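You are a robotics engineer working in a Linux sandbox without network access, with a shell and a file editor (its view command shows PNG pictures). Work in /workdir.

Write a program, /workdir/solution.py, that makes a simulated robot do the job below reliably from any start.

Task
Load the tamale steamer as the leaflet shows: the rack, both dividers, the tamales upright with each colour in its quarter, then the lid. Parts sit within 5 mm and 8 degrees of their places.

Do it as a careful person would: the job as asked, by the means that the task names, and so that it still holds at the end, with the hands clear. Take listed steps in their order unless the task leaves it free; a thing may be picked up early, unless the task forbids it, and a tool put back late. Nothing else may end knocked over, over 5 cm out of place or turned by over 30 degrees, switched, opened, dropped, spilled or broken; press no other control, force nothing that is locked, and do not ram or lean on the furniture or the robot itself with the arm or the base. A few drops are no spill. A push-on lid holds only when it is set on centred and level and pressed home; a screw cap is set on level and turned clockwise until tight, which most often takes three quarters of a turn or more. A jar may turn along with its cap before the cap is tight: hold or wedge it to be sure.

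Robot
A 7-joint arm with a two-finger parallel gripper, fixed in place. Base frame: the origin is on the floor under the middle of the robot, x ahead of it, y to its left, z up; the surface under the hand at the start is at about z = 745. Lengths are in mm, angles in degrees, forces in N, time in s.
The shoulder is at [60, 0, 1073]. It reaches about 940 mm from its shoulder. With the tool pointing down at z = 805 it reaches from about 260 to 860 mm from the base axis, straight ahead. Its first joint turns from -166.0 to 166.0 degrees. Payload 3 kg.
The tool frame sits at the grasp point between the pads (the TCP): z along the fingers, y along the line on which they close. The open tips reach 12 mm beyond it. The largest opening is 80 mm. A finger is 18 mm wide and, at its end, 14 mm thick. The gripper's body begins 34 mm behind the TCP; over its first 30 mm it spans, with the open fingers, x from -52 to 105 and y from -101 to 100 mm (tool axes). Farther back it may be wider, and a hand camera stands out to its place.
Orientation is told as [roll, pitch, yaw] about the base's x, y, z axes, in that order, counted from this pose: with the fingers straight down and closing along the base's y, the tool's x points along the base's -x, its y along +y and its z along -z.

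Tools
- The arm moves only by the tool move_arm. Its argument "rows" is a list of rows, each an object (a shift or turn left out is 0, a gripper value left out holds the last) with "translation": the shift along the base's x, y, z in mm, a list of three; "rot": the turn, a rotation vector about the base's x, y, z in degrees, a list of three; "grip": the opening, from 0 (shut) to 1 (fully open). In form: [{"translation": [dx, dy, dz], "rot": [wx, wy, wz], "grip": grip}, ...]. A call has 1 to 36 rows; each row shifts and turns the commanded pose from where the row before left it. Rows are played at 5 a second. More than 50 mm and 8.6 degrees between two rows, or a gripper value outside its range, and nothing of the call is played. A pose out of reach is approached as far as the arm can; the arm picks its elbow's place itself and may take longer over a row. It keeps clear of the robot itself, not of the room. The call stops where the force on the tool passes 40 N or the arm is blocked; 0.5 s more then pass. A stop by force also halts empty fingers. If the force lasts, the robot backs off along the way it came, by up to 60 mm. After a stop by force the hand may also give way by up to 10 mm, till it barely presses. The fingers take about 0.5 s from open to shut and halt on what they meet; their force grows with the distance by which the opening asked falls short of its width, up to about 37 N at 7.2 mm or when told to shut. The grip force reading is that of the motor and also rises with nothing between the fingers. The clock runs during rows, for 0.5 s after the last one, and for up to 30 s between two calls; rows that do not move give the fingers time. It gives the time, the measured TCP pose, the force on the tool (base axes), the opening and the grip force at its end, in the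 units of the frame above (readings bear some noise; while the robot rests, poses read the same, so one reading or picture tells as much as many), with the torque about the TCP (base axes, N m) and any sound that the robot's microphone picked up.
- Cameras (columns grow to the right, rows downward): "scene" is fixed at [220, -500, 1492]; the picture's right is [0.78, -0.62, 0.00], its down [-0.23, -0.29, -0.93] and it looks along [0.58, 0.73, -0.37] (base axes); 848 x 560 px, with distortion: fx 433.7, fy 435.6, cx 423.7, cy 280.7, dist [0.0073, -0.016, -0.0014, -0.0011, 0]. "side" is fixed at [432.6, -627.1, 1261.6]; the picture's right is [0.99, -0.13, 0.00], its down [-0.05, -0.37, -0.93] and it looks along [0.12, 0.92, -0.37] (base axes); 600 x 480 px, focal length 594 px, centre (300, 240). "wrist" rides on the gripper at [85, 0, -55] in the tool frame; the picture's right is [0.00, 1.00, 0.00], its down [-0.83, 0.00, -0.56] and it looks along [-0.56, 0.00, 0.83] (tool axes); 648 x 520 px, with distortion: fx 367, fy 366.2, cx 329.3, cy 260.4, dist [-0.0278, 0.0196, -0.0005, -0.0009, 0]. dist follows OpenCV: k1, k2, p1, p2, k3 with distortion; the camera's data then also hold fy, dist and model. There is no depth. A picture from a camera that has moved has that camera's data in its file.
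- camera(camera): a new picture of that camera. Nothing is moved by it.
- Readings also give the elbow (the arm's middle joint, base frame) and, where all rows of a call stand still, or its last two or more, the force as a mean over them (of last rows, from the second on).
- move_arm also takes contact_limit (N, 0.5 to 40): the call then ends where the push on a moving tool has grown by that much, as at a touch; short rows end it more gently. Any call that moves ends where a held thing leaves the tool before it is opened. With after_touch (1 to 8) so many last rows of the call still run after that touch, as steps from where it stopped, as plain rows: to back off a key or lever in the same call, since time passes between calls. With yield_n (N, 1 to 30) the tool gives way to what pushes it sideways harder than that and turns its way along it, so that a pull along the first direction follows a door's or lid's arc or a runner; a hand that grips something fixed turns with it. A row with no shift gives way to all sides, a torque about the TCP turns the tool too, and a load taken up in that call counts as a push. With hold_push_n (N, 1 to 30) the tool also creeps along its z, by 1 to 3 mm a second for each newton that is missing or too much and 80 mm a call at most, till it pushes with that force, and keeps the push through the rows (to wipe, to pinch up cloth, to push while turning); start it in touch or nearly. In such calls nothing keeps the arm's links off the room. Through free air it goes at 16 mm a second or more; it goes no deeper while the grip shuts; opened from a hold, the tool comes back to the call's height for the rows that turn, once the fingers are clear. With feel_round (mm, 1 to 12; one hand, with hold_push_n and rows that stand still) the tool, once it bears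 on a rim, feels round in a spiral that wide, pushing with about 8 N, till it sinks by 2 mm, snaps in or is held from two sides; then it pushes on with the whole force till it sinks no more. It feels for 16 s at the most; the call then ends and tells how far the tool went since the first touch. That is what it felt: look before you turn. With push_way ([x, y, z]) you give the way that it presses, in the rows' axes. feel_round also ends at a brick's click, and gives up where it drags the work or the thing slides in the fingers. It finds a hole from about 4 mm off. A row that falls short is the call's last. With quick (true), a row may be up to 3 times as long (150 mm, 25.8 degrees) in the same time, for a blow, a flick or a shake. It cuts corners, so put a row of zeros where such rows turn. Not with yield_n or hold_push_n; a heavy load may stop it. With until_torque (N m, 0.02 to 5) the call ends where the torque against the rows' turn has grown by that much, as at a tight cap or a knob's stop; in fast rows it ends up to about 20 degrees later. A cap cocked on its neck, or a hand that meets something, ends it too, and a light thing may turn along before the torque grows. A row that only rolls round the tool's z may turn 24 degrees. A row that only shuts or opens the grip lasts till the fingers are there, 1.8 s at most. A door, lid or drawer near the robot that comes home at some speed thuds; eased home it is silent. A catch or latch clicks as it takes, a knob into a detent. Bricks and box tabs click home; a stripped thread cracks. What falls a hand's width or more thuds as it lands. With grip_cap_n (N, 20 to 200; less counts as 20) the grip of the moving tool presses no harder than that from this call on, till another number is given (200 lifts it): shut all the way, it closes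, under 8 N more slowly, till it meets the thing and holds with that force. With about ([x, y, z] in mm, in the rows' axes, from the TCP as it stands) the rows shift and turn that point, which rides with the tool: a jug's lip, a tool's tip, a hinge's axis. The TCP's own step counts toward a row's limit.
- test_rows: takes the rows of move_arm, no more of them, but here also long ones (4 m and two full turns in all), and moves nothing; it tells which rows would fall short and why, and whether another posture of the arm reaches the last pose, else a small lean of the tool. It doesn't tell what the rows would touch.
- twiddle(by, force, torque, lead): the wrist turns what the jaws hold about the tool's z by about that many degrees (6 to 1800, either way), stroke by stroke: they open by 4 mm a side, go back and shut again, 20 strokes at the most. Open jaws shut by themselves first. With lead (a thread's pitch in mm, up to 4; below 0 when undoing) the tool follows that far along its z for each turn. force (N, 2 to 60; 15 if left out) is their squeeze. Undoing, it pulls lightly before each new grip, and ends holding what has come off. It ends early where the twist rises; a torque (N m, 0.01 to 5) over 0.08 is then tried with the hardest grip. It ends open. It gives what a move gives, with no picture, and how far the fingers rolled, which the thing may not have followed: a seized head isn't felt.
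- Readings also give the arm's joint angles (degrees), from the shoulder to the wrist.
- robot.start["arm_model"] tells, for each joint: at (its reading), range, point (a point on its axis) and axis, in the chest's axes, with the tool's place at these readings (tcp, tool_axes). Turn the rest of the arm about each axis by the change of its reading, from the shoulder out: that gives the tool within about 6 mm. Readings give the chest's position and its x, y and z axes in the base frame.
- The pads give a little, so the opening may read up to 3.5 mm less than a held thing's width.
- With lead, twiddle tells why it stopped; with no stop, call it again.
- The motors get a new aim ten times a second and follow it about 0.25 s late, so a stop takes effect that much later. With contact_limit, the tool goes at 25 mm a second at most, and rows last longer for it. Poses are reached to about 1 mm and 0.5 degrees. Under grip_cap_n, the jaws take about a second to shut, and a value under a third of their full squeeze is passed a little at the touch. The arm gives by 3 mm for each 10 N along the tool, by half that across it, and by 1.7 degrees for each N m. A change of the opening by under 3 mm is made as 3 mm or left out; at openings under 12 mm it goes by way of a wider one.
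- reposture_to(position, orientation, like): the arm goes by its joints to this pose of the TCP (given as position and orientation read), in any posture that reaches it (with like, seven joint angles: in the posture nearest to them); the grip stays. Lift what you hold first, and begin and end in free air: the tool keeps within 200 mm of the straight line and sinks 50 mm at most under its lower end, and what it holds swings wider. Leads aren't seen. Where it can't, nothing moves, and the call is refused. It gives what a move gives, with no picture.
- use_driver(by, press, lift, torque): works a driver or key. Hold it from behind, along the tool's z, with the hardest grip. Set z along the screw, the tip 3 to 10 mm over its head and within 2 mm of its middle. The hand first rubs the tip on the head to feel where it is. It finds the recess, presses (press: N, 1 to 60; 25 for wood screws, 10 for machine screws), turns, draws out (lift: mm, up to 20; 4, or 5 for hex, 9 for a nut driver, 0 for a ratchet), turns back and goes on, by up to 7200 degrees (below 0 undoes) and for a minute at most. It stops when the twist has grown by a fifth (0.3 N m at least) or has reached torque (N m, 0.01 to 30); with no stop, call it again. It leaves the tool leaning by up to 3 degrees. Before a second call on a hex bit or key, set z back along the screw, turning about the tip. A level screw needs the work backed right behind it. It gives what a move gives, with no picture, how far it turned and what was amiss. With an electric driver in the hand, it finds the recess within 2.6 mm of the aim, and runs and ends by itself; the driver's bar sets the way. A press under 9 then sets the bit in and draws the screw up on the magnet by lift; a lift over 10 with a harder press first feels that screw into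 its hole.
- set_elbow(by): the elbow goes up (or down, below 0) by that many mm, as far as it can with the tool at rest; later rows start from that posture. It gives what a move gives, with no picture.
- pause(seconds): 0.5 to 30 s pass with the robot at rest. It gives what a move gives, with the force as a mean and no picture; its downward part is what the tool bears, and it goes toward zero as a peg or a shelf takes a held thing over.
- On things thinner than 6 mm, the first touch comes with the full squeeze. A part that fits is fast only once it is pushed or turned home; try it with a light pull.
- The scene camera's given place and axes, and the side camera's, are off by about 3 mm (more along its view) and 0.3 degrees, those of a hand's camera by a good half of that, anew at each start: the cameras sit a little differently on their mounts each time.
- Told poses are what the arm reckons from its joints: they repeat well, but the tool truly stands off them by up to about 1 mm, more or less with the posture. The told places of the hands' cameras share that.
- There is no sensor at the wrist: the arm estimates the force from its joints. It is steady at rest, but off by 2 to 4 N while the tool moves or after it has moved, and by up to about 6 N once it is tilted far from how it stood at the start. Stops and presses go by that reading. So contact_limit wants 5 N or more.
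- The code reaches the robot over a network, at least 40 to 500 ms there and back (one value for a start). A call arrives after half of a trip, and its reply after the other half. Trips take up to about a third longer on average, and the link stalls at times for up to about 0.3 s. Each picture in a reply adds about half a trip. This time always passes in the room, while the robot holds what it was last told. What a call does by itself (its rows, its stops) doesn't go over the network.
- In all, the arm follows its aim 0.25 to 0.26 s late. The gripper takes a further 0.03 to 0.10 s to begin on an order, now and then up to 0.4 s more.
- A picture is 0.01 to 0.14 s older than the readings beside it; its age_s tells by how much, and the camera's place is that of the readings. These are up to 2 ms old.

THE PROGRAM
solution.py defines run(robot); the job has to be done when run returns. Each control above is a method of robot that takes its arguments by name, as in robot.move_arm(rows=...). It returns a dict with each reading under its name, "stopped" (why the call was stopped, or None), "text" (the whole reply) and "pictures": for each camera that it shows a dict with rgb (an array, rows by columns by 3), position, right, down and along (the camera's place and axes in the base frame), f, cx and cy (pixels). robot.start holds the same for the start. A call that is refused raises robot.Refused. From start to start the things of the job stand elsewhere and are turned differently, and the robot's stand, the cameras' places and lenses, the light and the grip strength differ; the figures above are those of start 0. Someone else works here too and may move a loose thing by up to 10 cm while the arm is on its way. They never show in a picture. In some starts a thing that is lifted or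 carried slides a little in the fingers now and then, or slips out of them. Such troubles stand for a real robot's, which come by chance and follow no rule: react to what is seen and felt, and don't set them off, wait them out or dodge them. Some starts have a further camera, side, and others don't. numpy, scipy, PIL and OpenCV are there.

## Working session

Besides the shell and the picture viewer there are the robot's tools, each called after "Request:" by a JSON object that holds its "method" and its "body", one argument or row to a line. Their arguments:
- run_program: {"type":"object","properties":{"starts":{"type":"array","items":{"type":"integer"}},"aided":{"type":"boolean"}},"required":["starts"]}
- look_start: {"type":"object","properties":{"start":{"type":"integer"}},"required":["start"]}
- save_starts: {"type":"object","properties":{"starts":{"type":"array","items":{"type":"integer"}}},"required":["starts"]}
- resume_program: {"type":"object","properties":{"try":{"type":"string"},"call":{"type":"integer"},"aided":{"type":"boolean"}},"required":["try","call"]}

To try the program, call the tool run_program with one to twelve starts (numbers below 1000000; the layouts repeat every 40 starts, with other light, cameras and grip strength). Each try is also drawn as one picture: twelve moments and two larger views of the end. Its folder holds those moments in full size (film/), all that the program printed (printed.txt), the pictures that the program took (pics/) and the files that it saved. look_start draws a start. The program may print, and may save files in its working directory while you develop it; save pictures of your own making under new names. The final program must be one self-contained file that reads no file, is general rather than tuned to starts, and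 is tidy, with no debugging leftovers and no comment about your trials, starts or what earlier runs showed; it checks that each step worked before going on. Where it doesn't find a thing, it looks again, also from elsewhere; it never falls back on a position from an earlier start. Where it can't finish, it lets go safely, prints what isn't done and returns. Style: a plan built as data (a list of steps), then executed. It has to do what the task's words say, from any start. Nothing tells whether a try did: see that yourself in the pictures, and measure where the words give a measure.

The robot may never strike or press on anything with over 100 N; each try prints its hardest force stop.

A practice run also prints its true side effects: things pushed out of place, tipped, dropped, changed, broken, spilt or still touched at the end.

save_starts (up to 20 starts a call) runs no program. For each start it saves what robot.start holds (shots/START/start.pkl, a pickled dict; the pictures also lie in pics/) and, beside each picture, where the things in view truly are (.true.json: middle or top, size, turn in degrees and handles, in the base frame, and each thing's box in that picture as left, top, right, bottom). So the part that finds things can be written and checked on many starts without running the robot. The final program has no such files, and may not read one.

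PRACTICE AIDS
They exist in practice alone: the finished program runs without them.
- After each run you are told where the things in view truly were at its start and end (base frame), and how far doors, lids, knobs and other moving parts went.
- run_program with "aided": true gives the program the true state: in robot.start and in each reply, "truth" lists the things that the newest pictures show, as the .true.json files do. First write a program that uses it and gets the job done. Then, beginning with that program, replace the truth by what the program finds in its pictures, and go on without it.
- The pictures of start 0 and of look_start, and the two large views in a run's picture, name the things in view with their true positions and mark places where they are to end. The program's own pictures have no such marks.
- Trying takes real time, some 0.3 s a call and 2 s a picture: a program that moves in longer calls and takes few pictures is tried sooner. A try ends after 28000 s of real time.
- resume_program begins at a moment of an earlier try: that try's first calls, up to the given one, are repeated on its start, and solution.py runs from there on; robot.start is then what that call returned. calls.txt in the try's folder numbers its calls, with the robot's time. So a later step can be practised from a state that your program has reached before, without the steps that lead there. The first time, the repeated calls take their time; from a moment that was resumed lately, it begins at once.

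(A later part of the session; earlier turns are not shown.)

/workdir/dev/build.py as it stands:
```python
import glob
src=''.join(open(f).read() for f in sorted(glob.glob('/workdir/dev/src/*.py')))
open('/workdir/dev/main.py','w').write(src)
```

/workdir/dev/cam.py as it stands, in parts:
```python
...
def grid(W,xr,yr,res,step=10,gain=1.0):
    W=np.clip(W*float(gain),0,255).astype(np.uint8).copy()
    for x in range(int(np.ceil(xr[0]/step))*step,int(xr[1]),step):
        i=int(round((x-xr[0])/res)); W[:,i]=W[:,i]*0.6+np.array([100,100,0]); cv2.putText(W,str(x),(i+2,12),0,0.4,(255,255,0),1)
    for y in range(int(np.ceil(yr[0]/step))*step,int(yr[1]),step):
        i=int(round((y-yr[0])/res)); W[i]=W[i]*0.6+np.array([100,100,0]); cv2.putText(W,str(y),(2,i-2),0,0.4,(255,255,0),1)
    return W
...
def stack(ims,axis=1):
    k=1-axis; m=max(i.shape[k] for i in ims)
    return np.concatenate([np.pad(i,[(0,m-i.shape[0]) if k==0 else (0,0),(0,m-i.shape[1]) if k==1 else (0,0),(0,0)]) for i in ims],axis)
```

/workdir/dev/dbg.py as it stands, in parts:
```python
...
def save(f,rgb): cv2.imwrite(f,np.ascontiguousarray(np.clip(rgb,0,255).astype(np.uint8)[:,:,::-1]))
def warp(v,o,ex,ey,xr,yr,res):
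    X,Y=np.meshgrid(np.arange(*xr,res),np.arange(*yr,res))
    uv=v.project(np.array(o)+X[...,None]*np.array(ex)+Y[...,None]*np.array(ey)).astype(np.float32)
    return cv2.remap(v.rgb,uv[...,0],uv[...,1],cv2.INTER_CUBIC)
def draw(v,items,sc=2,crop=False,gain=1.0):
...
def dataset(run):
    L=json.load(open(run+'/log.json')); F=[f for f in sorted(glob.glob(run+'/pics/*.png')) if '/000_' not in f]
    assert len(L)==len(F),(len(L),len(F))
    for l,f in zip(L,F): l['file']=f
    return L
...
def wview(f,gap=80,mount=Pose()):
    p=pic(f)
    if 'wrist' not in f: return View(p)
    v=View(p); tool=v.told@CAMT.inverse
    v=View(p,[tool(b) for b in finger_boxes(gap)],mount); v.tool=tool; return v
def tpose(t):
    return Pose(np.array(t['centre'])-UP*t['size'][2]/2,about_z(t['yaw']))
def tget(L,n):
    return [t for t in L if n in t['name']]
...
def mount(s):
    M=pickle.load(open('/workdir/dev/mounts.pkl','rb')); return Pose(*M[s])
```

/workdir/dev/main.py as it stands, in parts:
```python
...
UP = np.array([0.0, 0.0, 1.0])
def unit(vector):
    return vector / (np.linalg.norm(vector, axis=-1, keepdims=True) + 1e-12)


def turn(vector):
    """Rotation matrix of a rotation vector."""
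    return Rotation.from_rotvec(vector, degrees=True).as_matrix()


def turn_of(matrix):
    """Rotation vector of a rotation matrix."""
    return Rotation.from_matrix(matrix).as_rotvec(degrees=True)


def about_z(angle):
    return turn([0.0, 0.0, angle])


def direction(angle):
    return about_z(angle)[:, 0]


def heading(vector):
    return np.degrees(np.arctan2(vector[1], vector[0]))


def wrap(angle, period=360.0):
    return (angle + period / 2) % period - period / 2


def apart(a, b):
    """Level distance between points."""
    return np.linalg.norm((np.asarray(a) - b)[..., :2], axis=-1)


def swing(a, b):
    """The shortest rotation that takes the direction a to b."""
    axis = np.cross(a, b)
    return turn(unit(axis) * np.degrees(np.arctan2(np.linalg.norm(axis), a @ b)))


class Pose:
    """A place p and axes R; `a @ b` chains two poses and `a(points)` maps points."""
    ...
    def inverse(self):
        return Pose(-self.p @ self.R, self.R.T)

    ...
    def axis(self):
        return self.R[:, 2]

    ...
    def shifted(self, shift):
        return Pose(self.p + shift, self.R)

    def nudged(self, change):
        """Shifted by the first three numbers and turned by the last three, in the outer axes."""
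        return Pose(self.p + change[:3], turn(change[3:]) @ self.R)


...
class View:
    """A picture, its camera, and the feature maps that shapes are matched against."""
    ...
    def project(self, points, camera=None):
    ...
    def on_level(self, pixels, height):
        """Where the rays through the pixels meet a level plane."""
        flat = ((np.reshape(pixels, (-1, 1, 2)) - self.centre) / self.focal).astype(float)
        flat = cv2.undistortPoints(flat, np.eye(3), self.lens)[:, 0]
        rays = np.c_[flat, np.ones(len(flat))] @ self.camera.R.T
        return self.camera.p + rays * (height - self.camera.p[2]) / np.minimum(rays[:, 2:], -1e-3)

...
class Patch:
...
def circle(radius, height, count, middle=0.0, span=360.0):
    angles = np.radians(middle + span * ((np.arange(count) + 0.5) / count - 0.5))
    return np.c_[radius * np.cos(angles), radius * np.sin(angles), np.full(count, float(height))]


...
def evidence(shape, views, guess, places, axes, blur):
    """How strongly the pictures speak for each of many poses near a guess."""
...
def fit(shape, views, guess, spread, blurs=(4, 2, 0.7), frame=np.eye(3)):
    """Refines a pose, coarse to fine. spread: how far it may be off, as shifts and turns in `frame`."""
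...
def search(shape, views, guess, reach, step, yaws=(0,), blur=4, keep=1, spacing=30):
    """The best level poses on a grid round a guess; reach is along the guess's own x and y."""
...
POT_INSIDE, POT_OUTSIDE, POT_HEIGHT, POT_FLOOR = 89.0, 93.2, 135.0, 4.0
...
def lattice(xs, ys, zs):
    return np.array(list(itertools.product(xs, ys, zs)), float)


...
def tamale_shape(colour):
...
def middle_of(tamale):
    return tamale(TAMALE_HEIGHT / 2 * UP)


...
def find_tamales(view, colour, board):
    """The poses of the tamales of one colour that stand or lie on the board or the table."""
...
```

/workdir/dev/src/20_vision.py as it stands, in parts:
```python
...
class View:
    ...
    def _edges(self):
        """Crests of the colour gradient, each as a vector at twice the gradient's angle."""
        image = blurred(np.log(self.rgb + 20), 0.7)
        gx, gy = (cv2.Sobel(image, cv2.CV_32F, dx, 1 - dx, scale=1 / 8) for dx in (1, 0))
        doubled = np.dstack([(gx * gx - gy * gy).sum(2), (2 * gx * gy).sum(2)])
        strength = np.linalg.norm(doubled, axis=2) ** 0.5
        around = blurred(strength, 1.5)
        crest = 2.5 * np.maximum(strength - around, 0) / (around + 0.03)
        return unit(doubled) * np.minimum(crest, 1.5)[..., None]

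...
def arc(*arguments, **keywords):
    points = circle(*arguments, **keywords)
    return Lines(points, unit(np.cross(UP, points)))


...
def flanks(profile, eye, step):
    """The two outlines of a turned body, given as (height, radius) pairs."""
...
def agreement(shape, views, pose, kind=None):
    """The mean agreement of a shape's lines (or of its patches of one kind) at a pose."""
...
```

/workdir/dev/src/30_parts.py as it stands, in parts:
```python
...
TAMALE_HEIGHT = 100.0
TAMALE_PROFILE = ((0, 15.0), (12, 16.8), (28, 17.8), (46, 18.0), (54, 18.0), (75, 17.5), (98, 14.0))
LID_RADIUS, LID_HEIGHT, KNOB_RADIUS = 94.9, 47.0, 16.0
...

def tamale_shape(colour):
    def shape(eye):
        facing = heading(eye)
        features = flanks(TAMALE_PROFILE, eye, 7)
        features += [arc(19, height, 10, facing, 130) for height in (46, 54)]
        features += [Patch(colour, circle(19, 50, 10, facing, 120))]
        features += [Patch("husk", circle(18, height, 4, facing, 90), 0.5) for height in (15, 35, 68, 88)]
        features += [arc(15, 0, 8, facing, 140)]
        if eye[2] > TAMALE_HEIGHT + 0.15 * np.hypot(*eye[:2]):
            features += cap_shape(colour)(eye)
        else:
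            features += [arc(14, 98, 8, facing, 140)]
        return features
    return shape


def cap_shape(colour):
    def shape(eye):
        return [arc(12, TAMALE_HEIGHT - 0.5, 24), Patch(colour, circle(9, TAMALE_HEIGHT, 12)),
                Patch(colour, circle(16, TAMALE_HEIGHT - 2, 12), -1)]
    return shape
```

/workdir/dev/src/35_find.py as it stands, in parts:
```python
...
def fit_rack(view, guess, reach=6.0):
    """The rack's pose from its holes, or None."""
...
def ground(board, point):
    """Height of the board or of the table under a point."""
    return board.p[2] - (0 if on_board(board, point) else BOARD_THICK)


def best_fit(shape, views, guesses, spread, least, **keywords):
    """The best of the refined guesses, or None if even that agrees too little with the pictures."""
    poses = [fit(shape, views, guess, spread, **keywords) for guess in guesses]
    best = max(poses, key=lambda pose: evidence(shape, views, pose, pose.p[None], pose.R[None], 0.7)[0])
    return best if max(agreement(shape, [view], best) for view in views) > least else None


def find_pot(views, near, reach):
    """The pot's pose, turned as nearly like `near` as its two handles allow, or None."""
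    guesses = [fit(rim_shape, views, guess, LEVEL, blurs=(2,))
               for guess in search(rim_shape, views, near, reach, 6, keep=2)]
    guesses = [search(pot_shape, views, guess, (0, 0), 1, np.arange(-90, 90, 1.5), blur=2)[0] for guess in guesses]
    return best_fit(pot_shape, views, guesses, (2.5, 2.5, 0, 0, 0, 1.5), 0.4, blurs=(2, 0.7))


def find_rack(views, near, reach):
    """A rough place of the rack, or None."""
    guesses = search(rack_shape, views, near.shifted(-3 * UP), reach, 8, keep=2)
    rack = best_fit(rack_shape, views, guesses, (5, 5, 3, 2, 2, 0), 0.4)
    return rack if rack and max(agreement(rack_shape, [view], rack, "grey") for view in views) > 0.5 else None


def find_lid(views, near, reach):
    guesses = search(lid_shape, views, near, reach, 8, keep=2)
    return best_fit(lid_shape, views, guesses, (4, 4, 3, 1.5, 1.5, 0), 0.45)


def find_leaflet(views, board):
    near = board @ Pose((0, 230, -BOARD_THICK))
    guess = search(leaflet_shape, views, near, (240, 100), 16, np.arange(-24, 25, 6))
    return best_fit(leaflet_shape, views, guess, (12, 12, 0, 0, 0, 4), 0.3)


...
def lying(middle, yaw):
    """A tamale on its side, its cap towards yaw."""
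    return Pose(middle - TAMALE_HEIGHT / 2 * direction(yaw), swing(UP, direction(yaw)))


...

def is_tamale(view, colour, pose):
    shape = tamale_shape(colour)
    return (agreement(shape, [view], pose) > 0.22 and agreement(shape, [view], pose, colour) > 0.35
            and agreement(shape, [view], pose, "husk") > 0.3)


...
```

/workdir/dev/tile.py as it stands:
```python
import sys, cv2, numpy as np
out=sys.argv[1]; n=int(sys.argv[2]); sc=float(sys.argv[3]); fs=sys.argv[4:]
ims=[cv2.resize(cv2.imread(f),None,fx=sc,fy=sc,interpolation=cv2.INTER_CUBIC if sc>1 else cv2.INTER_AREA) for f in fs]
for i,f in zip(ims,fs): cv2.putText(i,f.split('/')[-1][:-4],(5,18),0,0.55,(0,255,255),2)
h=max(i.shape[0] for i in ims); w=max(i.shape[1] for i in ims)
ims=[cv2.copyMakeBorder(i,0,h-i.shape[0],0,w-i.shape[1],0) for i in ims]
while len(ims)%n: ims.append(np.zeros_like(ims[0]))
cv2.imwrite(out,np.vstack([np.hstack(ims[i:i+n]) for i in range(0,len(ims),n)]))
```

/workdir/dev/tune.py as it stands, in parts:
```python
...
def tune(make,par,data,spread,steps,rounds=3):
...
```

View /tmp/a.png

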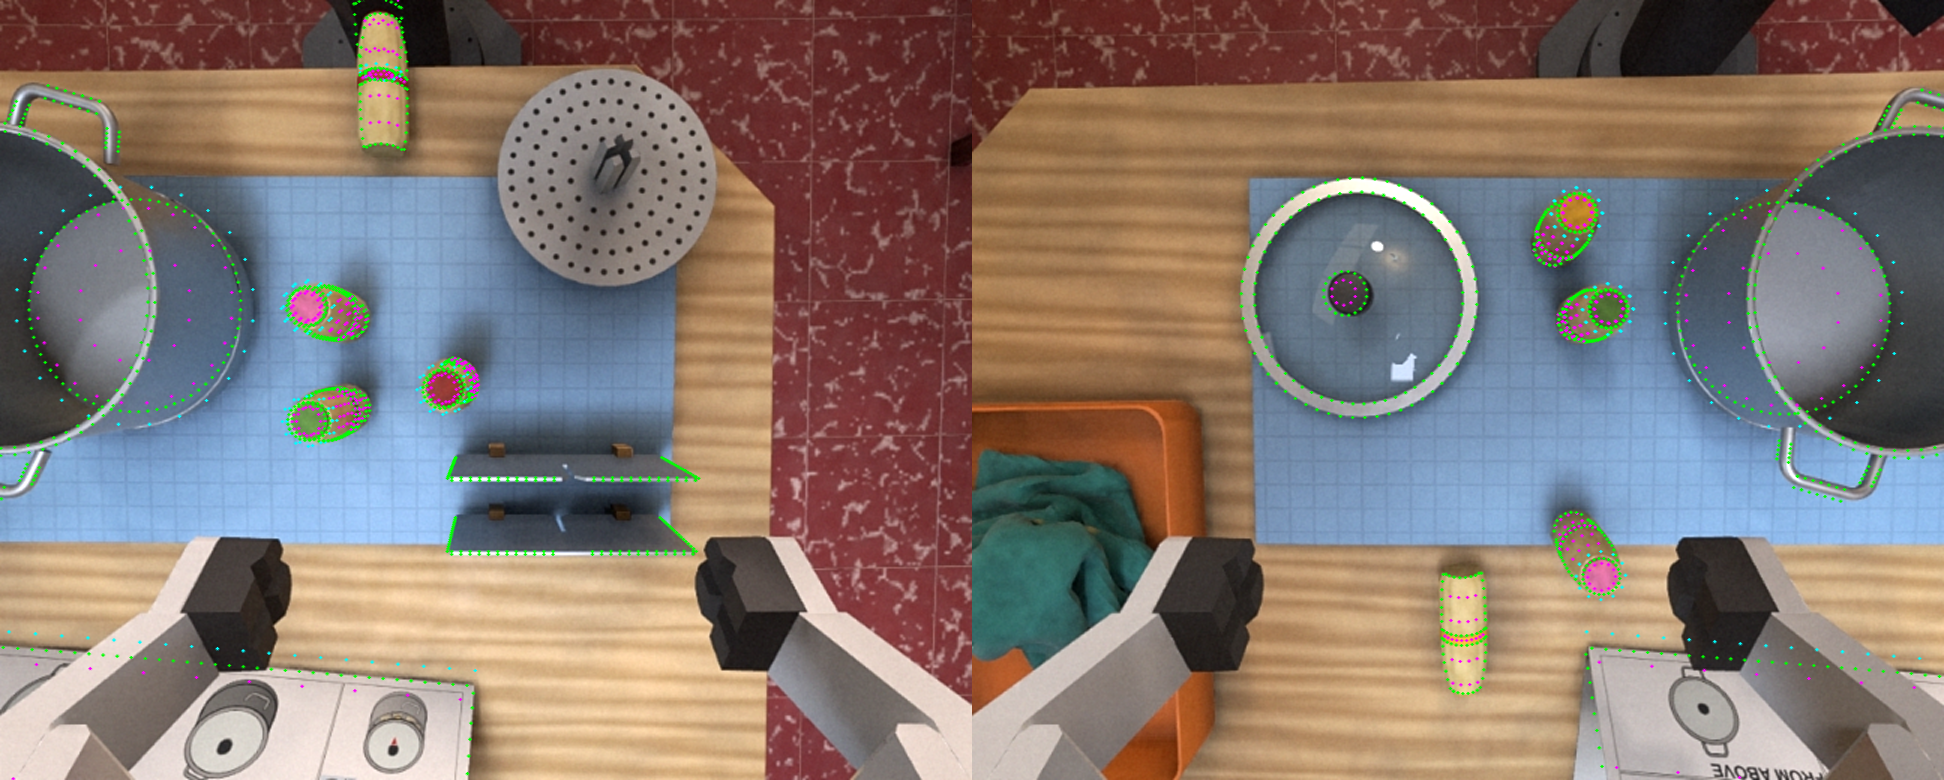

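```bash
cd /workdir && sed -i 's/around = blurred(strength, 1.5)/around = blurred(strength, 2.2)/; s/crest = 2.5 \* np.maximum/crest = 2.0 * np.maximum/' dev/src/20_vision.py && cat > /tmp/t.py <<'E'
import sys; sys.path.insert(0,'/workdir/dev')
from tune import *
d=[];C=[]
for s in (3,20,22):
    D=dataset(f'runs/010_start{s}'); m=mount(s); T=[t for l in D for t in l['truth']]
    B=tpose(tget(T,'lower')[0])@Pose([335,-75,0])
    for l in D:
      if l['tag'] in('over','lying','div'):
        v=wview(l['file'],80,m)
        for c in ('green','red','pink','yellow'):
            for p in find_tamales(v,c,B):
                if agreement(tamale_shape(c),[v],p)>.4 and np.linalg.norm(v.camera.p-middle_of(p))<330: d.append(([v],p)); C.append(c)
print(len(d))
ims=[]
for (V,p),c in zip(d,C):
    e=p.inverse(V[0].camera.p); side=p.R@np.cross(UP,unit(e*(1,1,0)))
    if p.tilt>45 and len(ims)<6: ims.append(grid(warp(V[0],p.p,side,-p.axis,(-25,25),(-110,10),0.2),(-25,25),(-110,10),0.2,10,1.2))
ups=[draw(V[0],[(tamale_shape(c),p)],4,True,1.2) for (V,p),c in zip(d,C) if p.tilt<45][:5]
save('/tmp/a.png',stack([stack(ims),stack(ups)],0))
def tam(r0,r1,r2,r3,r4,r5,rb,b0,b1,rc,zc):
    def sh(eye):
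        f=heading(eye); F=flanks(((0,r0),(12,r1),(28,r2),(46,r3),(54,r3),(75,r4),(98,r5)),eye,4)+[arc(rb,b0,10,f,130),arc(rb,b1,10,f,130),arc(r0,0,8,f,140)]
        if eye[2]>100+.15*np.hypot(*eye[:2]): F+=[arc(rc,zc,24)]
        return F
    return sh
par=dict(r0=15,r1=16.8,r2=17.8,r3=18,r4=17.5,r5=14,rb=19,b0=46,b1=54,rc=12,zc=99.5)
dd=[x for x in d if x[1].tilt<45]; print(len(dd))
import io,contextlib
tune(tam,par,dd,[1,1,0,0,0,0],{k:1 for k in par},2)
E
python3 /tmp/t.py | sed 's/np.float64//g' | head -5
```

```text
13
8
{'r0': (16.0), 'r1': (17.8), 'r2': (18.8), 'r3': (18.6), 'r4': (17.9), 'r5': (15.0), 'rb': (18.4), 'b0': (45.6), 'b1': (54.2), 'rc': (11.8), 'zc': (99.1)} 346.2084234599669
{'r0': (16.8), 'r1': (18.8), 'r2': (19.2), 'r3': (19.0), 'r4': (18.1), 'r5': (14.6), 'rb': (18.2), 'b0': (45.6), 'b1': (54.0), 'rc': (12.0), 'zc': (98.3)} 485.1501262673148
[ 0.02 -0.5   0.  ] 0.0 0.79
```

View /tmp/a.png

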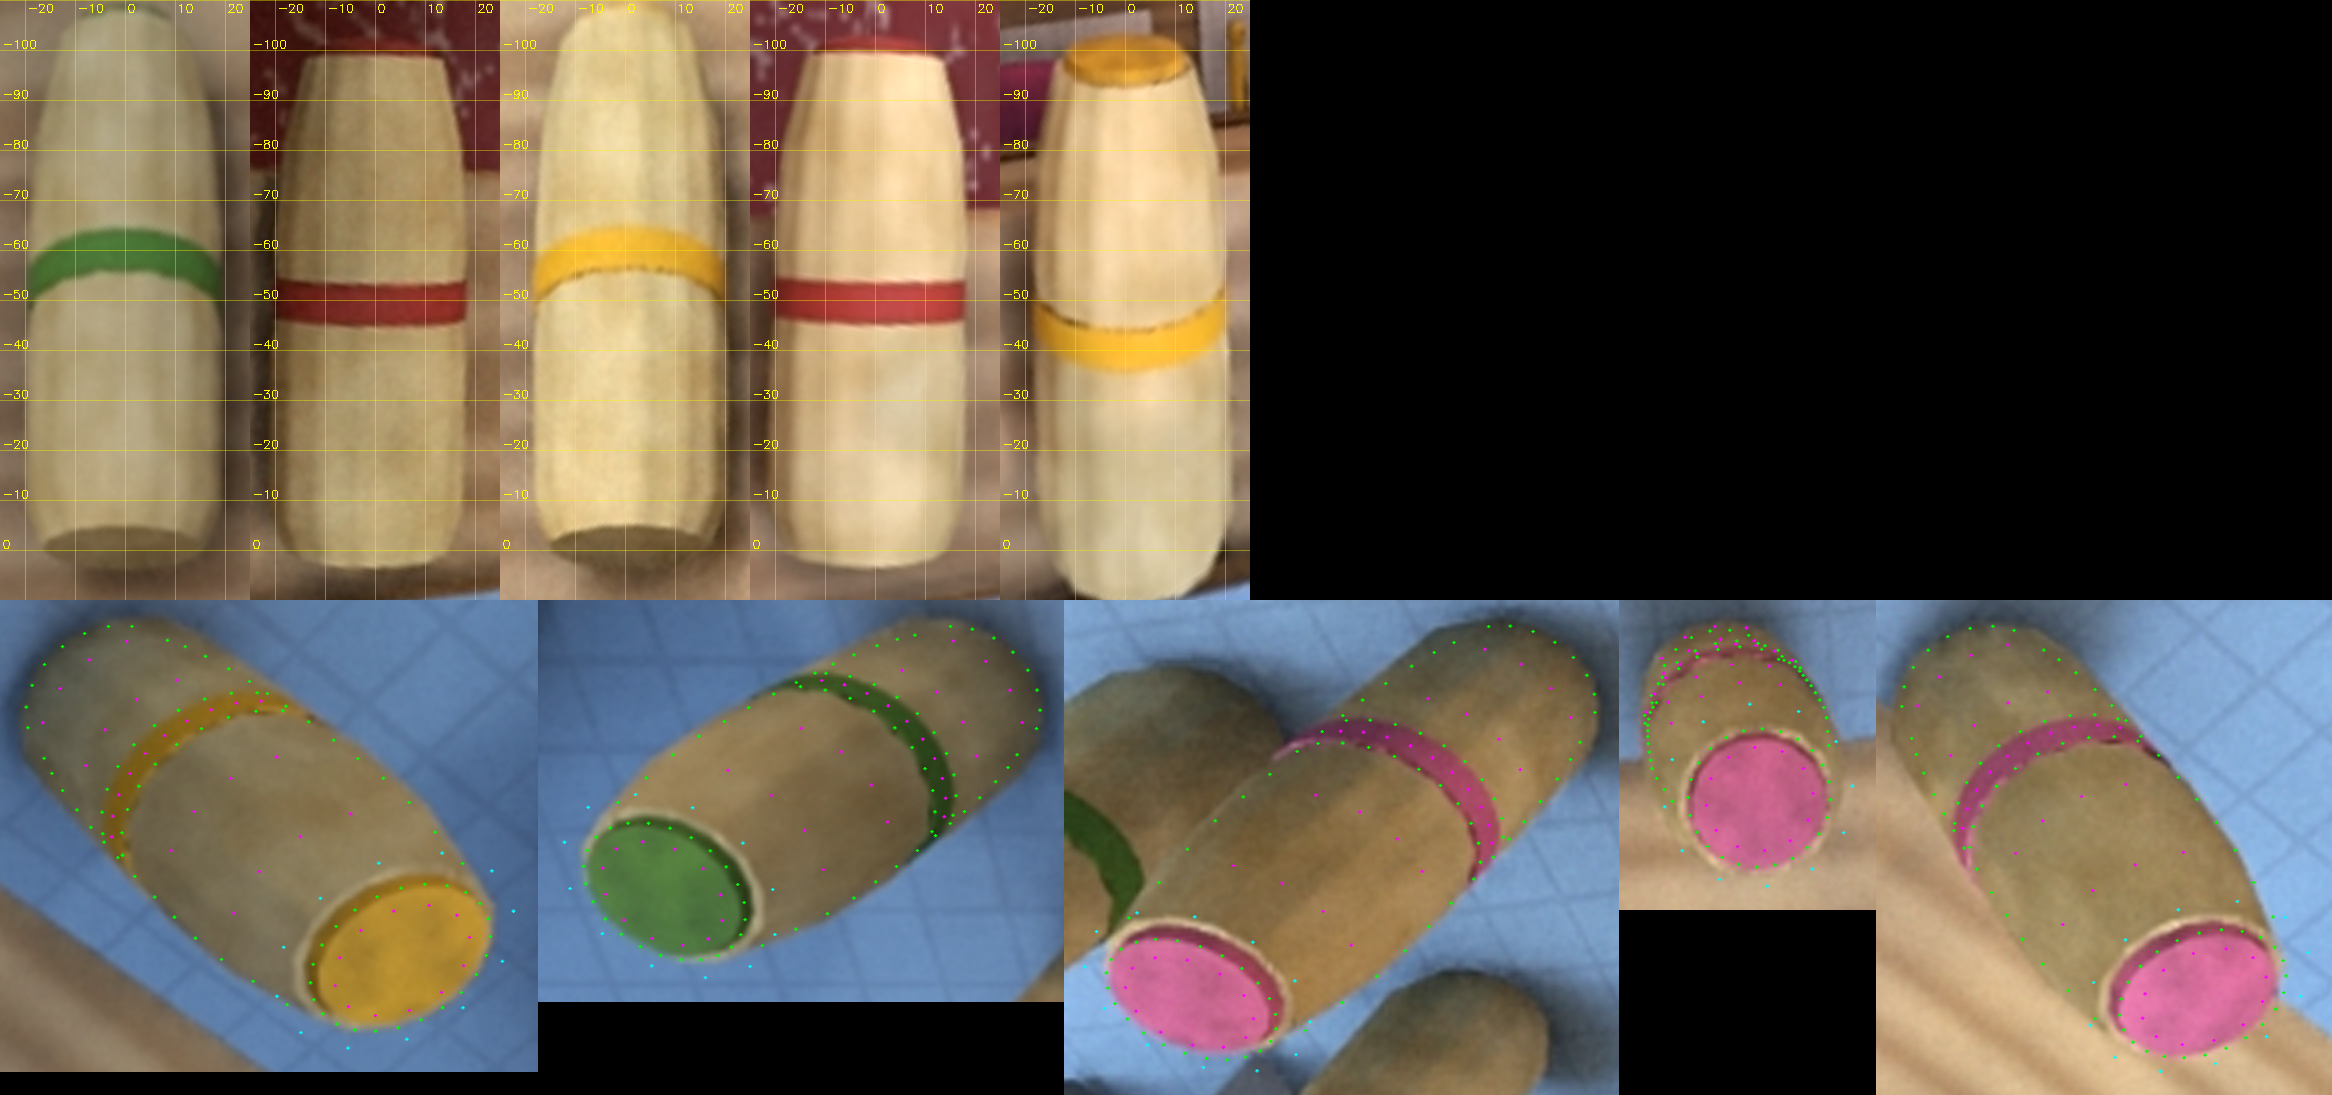

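```bash
cd /workdir && python3 - <<'E'
f='dev/src/30_parts.py'; s=open(f).read()
s=s.replace("((0, 15.0), (12, 16.8), (28, 17.8), (46, 18.0), (54, 18.0), (75, 17.5), (98, 14.0))","((0, 16.4), (8, 18.1), (22, 19.0), (62, 19.0), (78, 17.8), (98, 14.4))")
a=s.index('def tamale_shape')
s=s[:a]+'''def tamale_shape(colour):
    def shape(eye):
        facing = heading(eye)
        features = flanks(TAMALE_PROFILE, eye, 6) + [arc(16.4, 0, 8, facing, 140)]
        features += [arc(18.5, height, 10, facing, 130) for height in (45.6, 54)]
        husk = np.concatenate([circle(18, height, 4, facing, 90) for height in (12, 32, 68, 86)])
        features += [Patch(colour, circle(18.5, 49.8, 10, facing, 120)), Patch("husk", husk, 0.5), Patch(colour, husk, -1)]
        if eye[2] > TAMALE_HEIGHT + 0.15 * np.hypot(*eye[:2]):
            return features + cap_shape(colour)(eye)
        return features + [arc(14.4, 98, 8, facing, 140)]
    return shape


def cap_shape(colour):
    def shape(eye):
        facing = heading(eye)
        return [arc(12, TAMALE_HEIGHT - 2.5, 12, facing, 180), arc(12, TAMALE_HEIGHT, 12, facing + 180, 180),
                Patch(colour, circle(9, TAMALE_HEIGHT, 12)), Patch(colour, circle(16, TAMALE_HEIGHT - 2, 12), -1)]
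    return shape


'''
open(f,'w').write(s)
f='dev/src/35_find.py'; s=open(f).read()
a=s.index('def find_rack'); b=s.index('def find_leaflet')
s=s[:a]+'''def find_rack(views, near, reach):
    """The rack's pose, or None."""
    for guess in search(rack_shape, views, near.shifted(-3 * UP), reach, 8, keep=4, spacing=60):
        view = max(views, key=lambda view: agreement(rack_shape, [view], guess, "grey") - 1e-3 * apart(view.camera.p, guess.p))
        rack = fit_rack(view, fit(rack_shape, [view], guess, (5, 5, 3, 0, 0, 0)))
        if rack:
            return rack
    return None


def find_lid(views, near, reach):
    guesses = search(lid_shape, views, near, reach, 8, keep=3, spacing=60)
    lid = best_fit(lid_shape, views, guesses, (4, 4, 3, 1.5, 1.5, 0), 0.55)
    return lid if lid and max(agreement(lid_shape, [view], lid, "dark") for view in views) > 0.5 else None


'''+s[b:]
a=s.index('def is_tamale')
s=s[:a]+'''def tamale_quality(view, colour, pose):
    """About 1 where a tamale shows well at this pose, and under 0.4 where none is."""
    shape = tamale_shape(colour)
    return min(1.5 * agreement(shape, [view], pose), *(agreement(shape, [view], pose, k) for k in (colour, "husk")))


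def find_tamales(view, colour, board):
    """The poses of the tamales of one colour that stand or lie on the board or the table."""
    shape, standing, fallen, blobs = tamale_shape(colour), [], [], []
    for blob in view.blobs(colour, 14, 15000):
        local = board.inverse(view.on_level(blob, board.p[2] + 50)[0])
        if abs(local[0]) < 560 and -330 < local[1] < 420:
            blobs.append(blob)
    for blob in blobs:
        height = ground(board, view.on_level(blob, board.p[2] + TAMALE_HEIGHT)[0])
        guess = Pose(view.on_level(blob, height + TAMALE_HEIGHT - 1)[0] - (TAMALE_HEIGHT - 1) * UP)
        if agreement(cap_shape(colour), [view], guess, colour) > 0.6 and tamale_quality(view, colour, guess) > 0.2:
            pose = fit(shape, [view], guess, (2, 2, 0, 0, 0, 0), blurs=(2, 0.7))
            if tamale_quality(view, colour, pose) > 0.4 and agreement(cap_shape(colour), [view], pose) > 0.3:
                standing.append(pose)
    for blob in blobs:
        middle = view.on_level(blob, ground(board, view.on_level(blob, board.p[2] + 25)[0]) + 19)[0]
        scale = view.focal[0] / np.linalg.norm(middle - view.camera.p)
        if any(apart(view.project(pose(np.arange(0, 101, 10)[:, None] * UP)), blob).min() < 24 * scale for pose in standing):
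            continue
        guesses = []
        for yaw in range(0, 360, 15):
            facing = unit(np.cross(direction(yaw), np.cross(view.camera.p - middle, direction(yaw))))
            guesses.append(lying(view.on_level(blob, middle[2] + 14 * facing[2])[0] - 14 * facing, yaw))
        guess = max(guesses, key=lambda g: evidence(shape, [view], g, g.p[None], g.R[None], 2)[0])
        if tamale_quality(view, colour, guess) > 0.25:
            ends = [guess, lying(middle_of(guess), heading(-guess.axis))]
            pose = best_fit(shape, [view], ends, (4, 4, 2, 1.5, 1.5, 4), 0.3, blurs=(2, 0.7))
            if pose and tamale_quality(view, colour, pose) > 0.65:
                fallen.append(pose)
    for pose in sorted(fallen, key=lambda pose: -tamale_quality(view, colour, pose)):
        if all(np.linalg.norm(middle_of(pose) - middle_of(other)) > 30 for other in standing):
            standing.append(pose)
    return standing


'''
open(f,'w').write(s)
E
cat > dev/test_find.py <<'E'
import sys; sys.path.insert(0,'/workdir/dev')
from dbg import *
import time
for s in (3,20,22,10):
    D=dataset(f'runs/010_start{s}'); m=mount(s); T=[t for l in D for t in l['truth']]
    V=[wview(l['file'],80,m) for l in D[:3]]
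    B=tpose(tget(T,'lower')[0])@Pose([335,-75,0]); items=[]
    for n,f,sh in [('pot',lambda:find_pot(V,B,(300,170)),pot_shape),('rack',lambda:find_rack(V,B,(480,200)),rack_shape),('lid',lambda:find_lid(V,B,(480,200)),lid_shape)]:
        t=time.time(); p=f(); G=tpose(tget(T,n)[0])
        print(s,n,None if p is None else (G.inverse(p.p).round(1),np.array([agreement(sh,[v],p) for v in V])),round(time.time()-t,1),end='; ')
    print()
    for l in D:
      if l['tag'] in('survey','over','lying'):
        v=wview(l['file'],80,m); t=time.time(); out=[]
        for c in ('green','red','pink','yellow'):
            for p in find_tamales(v,c,B):
                g=min(tget(T,c),key=lambda t:np.linalg.norm(t['centre']-middle_of(p))); sh=tamale_shape(c)
                out.append(f"{c[0]}{'L' if p.tilt>45 else ''}{'!' if (p.tilt>45)!=(g['tilt']>45) else ''} {np.linalg.norm(g['centre']-middle_of(p)):.1f} ({agreement(sh,[v],p):.2f},{tamale_quality(v,c,p):.2f})"+(f" cap{wrap(heading(p.axis)-B.yaw):.0f}" if p.tilt>45 else ''))
        print('  ',l['tag'],'|'.join(out),round(time.time()-t,1))
E
python3 dev/test_find.py
```

```text
3 pot (array([-1.5,  0.7,  0.5]), array([0.53, 0.66, 0.5 ])) 2.0; 3 rack (array([-3.8, -0.8, -0.9]), array([1.36, 1.12, 0.  ])) 0.9; 3 lid (array([-1.7,  1.1, -0.2]), array([0.  , 1.1 , 1.26])) 1.4; 
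   survey g 1.9 (0.79,0.55)|r 1.8 (0.73,0.76)|r 1.5 (0.75,0.72)|p 1.5 (0.53,0.54) 1.0
   survey g 1.1 (0.78,0.57)|r 0.9 (0.67,0.83)|p 1.6 (0.57,0.45)|p 0.7 (0.63,0.65)|y 2.1 (0.67,0.67) 1.8
   survey gL 2.5 (0.84,0.97) cap90|p 1.1 (0.54,0.52)|y 1.3 (0.56,0.48)|y 1.3 (0.64,0.58) 1.3
   over gL 2.9 (0.85,0.98) cap90|p 1.2 (0.55,0.51)|y 1.2 (0.55,0.48)|y 1.5 (0.64,0.58) 1.0
   lying gL 1.0 (0.91,0.95) cap89|y 0.7 (0.78,0.71) 0.4
20 pot (array([1. , 2. , 0.5]), array([0.59, 0.62, 0.68])) 1.9; 20 rack (array([ 2.8,  2.5, -2.2]), array([1.22, 1.  , 0.  ])) 1.0; 20 lid (array([0.2, 1.9, 0.5]), array([0.  , 0.9 , 1.22])) 1.6; 
   survey g 0.8 (0.81,0.54)|r 1.6 (0.82,0.54)|rL 2.4 (1.10,1.00) cap-89|p 1.4 (0.52,0.55) 0.8
   survey g 1.9 (0.80,0.76)|g 3.0 (0.76,0.67)|r 3.8 (0.91,0.83)|rL 2.5 (0.90,1.00) cap-90|p 3.1 (0.62,0.68)|y 1.7 (0.76,0.84) 1.0
   survey g 1.6 (0.72,0.55)|p 1.4 (0.53,0.61)|y 1.2 (0.61,0.56)|yL 2.0 (0.67,1.00) cap91 0.8
   over rL 4.3 (0.98,1.00) cap-89|p 1.3 (0.77,0.97) 0.9
   lying r 3.0 (0.95,0.91)|rL 4.0 (0.99,1.00) cap-90|p 2.2 (0.69,0.94) 0.6
   over p 1.1 (0.52,0.55)|yL 4.0 (0.79,1.00) cap91 0.6
   lying p 2.4 (0.65,0.98)|yL 1.9 (0.81,1.00) cap92 0.7
22 pot (array([1.6, 0.5, 0.5]), array([0.67, 0.75, 0.65])) 2.5; 22 rack (array([ 5.1, -1.3,  0.2]), array([1.34, 1.26, 0.72])) 0.9; 22 lid None 1.5; 
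   survey g 0.6 (0.79,0.56)|rL 2.9 (1.07,1.00) cap-91|p 1.5 (0.58,0.63) 1.1
   survey g 1.2 (0.73,0.54)|r 0.6 (0.84,0.71)|y 1.5 (0.83,0.78)|yL 2.9 (0.76,0.99) cap-91 0.9
   survey g 2.3 (0.84,0.66)|g 2.2 (0.79,0.55)|r 1.4 (0.83,0.68)|rL 3.7 (1.01,1.00) cap-92|p 1.9 (0.47,0.51)|y 1.3 (0.75,0.86)|yL 4.2 (0.78,1.00) cap-91 1.2
   over rL 3.1 (1.03,1.00) cap-92 0.5
   lying rL 1.5 (1.04,0.99) cap-92 0.8
   over yL 4.8 (0.85,1.00) cap-91 1.0
   lying g 0.6 (1.00,0.97)|yL 3.5 (0.84,0.95) cap-92 1.8
10 pot (array([-3.1, -0.4,  0.5]), array([0.79, 0.76, 0.71])) 2.6; 10 rack (array([-2.5, -1.7, -1.3]), array([1.32, 1.29, 1.35])) 0.8; 10 lid None 1.4; 
   survey g 3.2 (0.86,0.54)|r 2.1 (0.68,0.89)|r 2.6 (0.75,0.54)|p 2.4 (0.56,0.54) 0.6
   survey g 2.8 (0.85,0.54)|r 1.8 (0.66,0.87)|r 2.0 (0.70,0.54)|p 2.4 (0.52,0.54) 0.7
   survey g 2.1 (0.74,0.73)|g 3.0 (0.83,0.54)|r 1.4 (0.63,0.74)|r 1.7 (0.71,0.53)|p 2.2 (0.63,0.54) 1.4
```

```bash
cd /workdir
python3 - <<'E'
f='/workdir/dev/src/30_parts.py'; s=open(f).read()
a=s.index('def tamale_shape'); b=s.index('def cap_shape')
s=s[:a]+'''def tamale_shape(colour):
    def shape(eye):
        facing, aside = heading(eye), np.hypot(*eye[:2])
        husk = np.concatenate([circle(np.interp(height, *zip(*TAMALE_PROFILE)), height, 4, facing, 90)
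                               for height in (88, 76, 34, 14)])
        if aside < 0.2 * eye[2]:
            features = [arc(19, 62, 24), Patch("husk", husk[:8], 0.5)]
        else:
            features = flanks(TAMALE_PROFILE, eye, 6) + [arc(16.4, 0, 8, facing, 140)]
            features += [arc(18.5, height, 10, facing, 130) for height in (45.6, 54)]
            features += [Patch(colour, circle(18.5, 49.8, 10, facing, 120)), Patch("husk", husk, 0.5), Patch(colour, husk, -1)]
        if eye[2] > TAMALE_HEIGHT + 0.15 * aside:
            return features + cap_shape(colour)(eye)
        return features + [arc(14.4, 98, 8, facing, 140)]
    return shape


'''+s[b:]
open(f,'w').write(s)
f='/workdir/dev/src/35_find.py'; s=open(f).read()
s=s.replace('''def find_tamales(view, colour, board):''','''def find_tamales(view, colour, board, pot):''')
s=s.replace('''        if abs(local[0]) < 560 and -330 < local[1] < 420:''','''        in_pot = apart(view.on_level(blob, pot.p[2] + POT_HEIGHT)[0], pot.p) < POT_INSIDE
        if abs(local[0]) < 560 and -330 < local[1] < 420 and not in_pot:''')
open(f,'w').write(s)
E
cat > dev/src/40_hand.py <<'E'
# ---------------------------------------------------------------- the hand and the room it needs

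DOWN = np.diag([-1.0, 1.0, -1.0])  # tool axes with the fingers straight down
FULL_OPENING = 80.0
LONGEST_REACH = 712.0  # from the shoulder to the wrist's middle
TWIST_RANGE = (-108.0, 198.0)


def box_skin(low, high, step):
    """Points on the faces of a box."""
    points = lattice(*(np.linspace(a, b, int(np.ceil(abs(b - a) / step)) + 1) for a, b in zip(low, high)))
    return points[np.any(np.isclose(points, low) | np.isclose(points, high), axis=1)]


PALM = np.concatenate([box_skin((-20, -101, -34), (20, 101, -44), 12), box_skin((-29, -101, -70), (29, 101, -100), 30),
                       box_skin((-53, -18, -44), (-30, 18, -81), 18), box_skin((75, -22, -48), (97, 22, -60), 12),
                       box_skin((30, -22, -68), (110, 22, -82), 20)])


def finger_skin(gap):
    """Points on the two fingers: a straight pad, then a shank that flares outward."""
    points = [(x, side * (gap / 2 + y), z) for side in (1, -1) for x in (-9, -3, 3, 9)
              for y, z in ((0, 12), (7, 12), (14.5, 12), (0, 0), (14.5, 3), (14.5, -6), (20, -14), (26, -22), (26, -34))]
    return np.array(points, float)


def finger_outlines(gap):
    """Corner sets whose hulls cover the fingers in the hand camera's picture."""
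    pad = lattice((-9.5, 9.5), (gap / 2 - 1, gap / 2 + 15), (-8, 12))
    shank = np.r_[pad[pad[:, 2] < 0], lattice((-11, 11), (gap / 2 + 6, gap / 2 + 27), (-21, -34))]
    return [corners * (1, side, 1) for corners in (pad, shank) for side in (1, -1)]


def tool_pose(place, yaw, lean=(0, 0, 0)):
    return Pose(place, turn(lean) @ about_z(yaw) @ DOWN)


def yaw_and_lean(tool):
    lean = swing(-UP, tool.axis)
    return heading((lean.T @ tool.R @ DOWN)[:, 0]), turn_of(lean)


@dataclass
class Solid:
    """An obstacle: a box between two corners, or a turned body with a (height, radius) profile."""
    pose: Pose
    low: tuple = None
    high: tuple = None
    profile: tuple = None
    hollow: bool = False  # the room outside the profile is solid, as round the inside of a pot

    def distance(self, points):
        local = (points - self.pose.p) @ self.pose.R
        if self.profile is None:
            beyond = np.maximum(self.low - local, local - self.high)
        else:
            heights, radii = zip(*self.profile)
            across = np.hypot(local[:, 0], local[:, 1]) - np.interp(local[:, 2], heights, radii)
            beyond = np.c_[-across if self.hollow else across,
                           np.maximum(heights[0] - local[:, 2], local[:, 2] - heights[-1])]
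        return np.linalg.norm(np.maximum(beyond, 0), axis=1) + np.minimum(beyond.max(1), 0)


def drum(pose, radius, height, hollow=False):
    return Solid(pose, profile=((0, radius), (height, radius)), hollow=hollow)


class Links:
    """A rough model of the arm, with the elbow up."""

    def __init__(self, shoulder):
        self.shoulder = np.array(shoulder, float)

    def wrist(self, tool):
        """The wrist's middle, and the direction from the tool's axis to it."""
        back = tool(-207 * UP)
        inward = unit(np.cross(np.cross(tool.axis, self.shoulder - back), tool.axis))
        return back + 88 * inward, inward

    def stretch(self, tool):
        return np.linalg.norm(self.wrist(tool)[0] - self.shoulder)

    def twist(self, tool):
        """How far the last joint stands from where the hand camera faces the robot."""
        inward = self.wrist(tool)[1] @ tool.R
        return wrap(heading(inward) - 45) + 45

    def azimuth(self, tool):
        return heading(tool(-207 * UP) - self.shoulder)

    def strain(self, tool):
        """A cost that grows near the arm's limits and is infinite beyond them."""
        stretch, twist = self.stretch(tool), self.twist(tool)
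        margin, inner = min(twist - TWIST_RANGE[0], TWIST_RANGE[1] - twist), apart(self.wrist(tool)[0], self.shoulder)
        if stretch > LONGEST_REACH or margin < 0 or inner < 140:
            return np.inf
        return max(0, stretch - 680) / 4 + max(0, 35 - margin) / 8 + max(0, 230 - inner) / 8

    def pulled_in(self, tool):
        """The pose, drawn towards the shoulder as far as it takes to be in reach."""
        for _ in range(3):
            excess = max(0.0, self.stretch(tool) - LONGEST_REACH)
            tool = tool.shifted(excess * unit((self.shoulder - tool.p) * (1, 1, 0)))
        return tool

    def balls(self, tool):
        """Middles and radii of balls that cover the wrist and the forearm."""
        wrist, inward = self.wrist(tool)
        sideways, home = np.cross(tool.axis, inward), self.shoulder - wrist
        length = np.linalg.norm(home)
        bend = np.arccos(np.clip((393 ** 2 + length ** 2 - 327 ** 2) / (2 * 393 * length), -1, 1))
        forearm = np.cos(bend) * unit(home) + np.sin(bend) * unit(np.cross(np.cross(home, UP), home))
        middles = [tool(-125 * UP), tool(-170 * UP), tool(-230 * UP), wrist]
        middles += [wrist + side * 70 * sideways + along * forearm for side in (1, -1) for along in (0, 70)]
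        middles += [wrist + along * forearm for along in (90, 170, 250)]
        return np.array(middles), np.array([50, 50, 55, 58] + [52] * 4 + [62] * 3, float)

    def clearances(self, tool, gap, solids, load=np.zeros((0, 3))):
        """The least distance to each solid from the arm, the hand and the points of its load."""
        middles, radii = self.balls(tool)
        points = np.r_[middles, tool(np.r_[PALM, finger_skin(gap), load])]
        radii = np.pad(radii, (0, len(points) - len(radii)))
        return np.array([(solid.distance(points) - radii).min() for solid in solids])

    def way(self, start, goal, stride, swing_per_row=8.0):
        """Poses one row apart on a straight line, easing in and out, with the wrist inside its range."""
        (yaw0, lean0), (yaw1, lean1) = yaw_and_lean(start), yaw_and_lean(goal)
        rough = self.twist(goal) - self.twist(start) + wrap(self.azimuth(goal) - self.azimuth(start))
        change = rough + wrap(yaw1 - yaw0 - rough)
        rows = max(np.linalg.norm(goal.p - start.p) / stride, (abs(change) + np.linalg.norm(lean1 - lean0)) / swing_per_row)
        if rows < 0.001:
            return []
        count = int(np.ceil(1.5 * rows)) + 1
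        shares = [t * t * (3 - 2 * t) for t in np.arange(1, count + 1) / count]
        return [self.pulled_in(tool_pose(start.p + t * (goal.p - start.p), yaw0 + t * change, lean0 + t * (lean1 - lean0)))
                for t in shares]


E
cat > dev/src/50_arm.py <<'E'
# ---------------------------------------------------------------- moving the arm

class Setback(Exception):
    """Something went wrong that a fresh look and another try may cure."""


class Lost(Setback):
    """The held part has left the fingers."""


def rows_through(poses):
    return [{"translation": (b.p - a.p).tolist(), "rot": turn_of(b.R @ a.R.T).tolist()} for a, b in zip(poses, poses[1:])]


class Arm:
    def __init__(self, robot):
        self.robot = robot
        self.links = Links(np.add(robot.start["chest position"], robot.start["arm_model"]["point"][1]))
        self.held, self.in_hand, self.held_gap = None, None, 0.0
        self.read(robot.start)
        self.camera = self.pose.inverse @ View(robot.start["pictures"]["wrist"]).told
        self.mount = Pose()

    def read(self, reply):
        self.pose = Pose(reply["position"], Rotation.from_euler("xyz", reply["orientation"], degrees=True).as_matrix() @ DOWN)
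        self.gap = reply["finger_gap"]
        if self.held and self.gap < 0.45 * self.held_gap:
            part, self.held = self.held, None
            raise Lost(f"the {part.name} slipped out of the fingers")

    @property
    def load(self):
        """Points on the held part, in the tool frame."""
        return self.in_hand(self.held.skin) if self.held else np.zeros((0, 3))

    def play(self, poses, **options):
        """Moves through the poses; returns why it stopped early, or None."""
        rows = rows_through([self.pose] + poses)
        for first in range(0, len(rows), 36):
            reply = self.robot.move_arm(rows=rows[first:first + 36], **options)
            LOG.move(self, reply, poses[-1], options)  #DEV
            self.read(reply)
            if reply["stopped"]:
                return reply["stopped"]
        return None

    def follow(self, poses):
        """Moves through free air."""
        stopped = self.play(poses)
        if stopped or (poses and np.linalg.norm(self.pose.p - poses[-1].p) > 8):
            raise Setback(f"the arm did not get where it should ({stopped or 'out of reach'})")

    def move(self, goal, stride=30.0):
        self.follow(self.links.way(self.pose, goal, stride))

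    def settle(self, goal):
        """Works off the last millimetre that friction leaves."""
        for _ in range(3):
            if np.linalg.norm(goal.p - self.pose.p) < 0.4 and np.linalg.norm(turn_of(goal.R @ self.pose.R.T)) < 0.25:
                return
            self.move(goal)

    def lower(self, goal, limit=7.0):
        """Goes slowly to the goal and stops at a touch; returns how far above the goal it ended."""
        for _ in range(3):
            before = self.pose.p
            count = int(np.ceil(np.linalg.norm(goal.p - before) / 5))
            turning = turn_of(goal.R @ self.pose.R.T)
            poses = [self.pose.nudged(np.r_[goal.p - before, turning] * (i + 1) / count) for i in range(count)]
            if not self.play(poses, contact_limit=limit) or self.bears(goal, before):
                break
        return self.pose.p[2] - goal.p[2]

    def bears(self, goal, before):
        return True

    def grip(self, opening):
        still = {"translation": [0, 0, 0], "rot": [0, 0, 0], "grip": float(np.clip(opening / FULL_OPENING, 0, 1))}
        reply = self.robot.move_arm(rows=[still] * 2)
        LOG.move(self, reply, self.pose, {"grip": opening})  #DEV
        self.read(reply)

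    def release(self, opening):
        self.held = None
        self.grip(opening)

    def reaches(self, poses):
        """Asks the robot whether it can go through these poses."""
        sparse = [self.pose] + poses[::-1][::max(4, len(poses) // 30 + 1)][::-1]
        try:
            return "fall short" not in self.robot.test_rows(rows=rows_through(sparse))["text"]
        except self.robot.Refused:
            return False

    def view(self, hide_load=False):
        picture = self.robot.camera(camera="wrist")["pictures"]["wrist"]
        hidden = finger_outlines(self.gap) + ([self.load] if hide_load and self.held else [])
        return View(picture, [self.pose(corners) for corners in hidden], self.mount)

    def viewpoint(self, target, yaw, pitch, distance):
        """The tool pose from which the hand camera looks down at a target at this pitch."""
        upright = np.degrees(np.arcsin(self.camera.axis[2]))
        axes = about_z(yaw) @ turn([0, pitch - upright, 0]) @ DOWN
        return Pose(target - axes @ (distance * self.camera.axis + self.camera.p), axes)


E
python3 dev/tile.py /tmp/a.png 3 0.9 $(ls runs/007_start21/pics/*wrist.png | sed -n '2,4p') runs/009_start21/pics/{228,237,244}_wrist.png
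```

```text
(no output)
```

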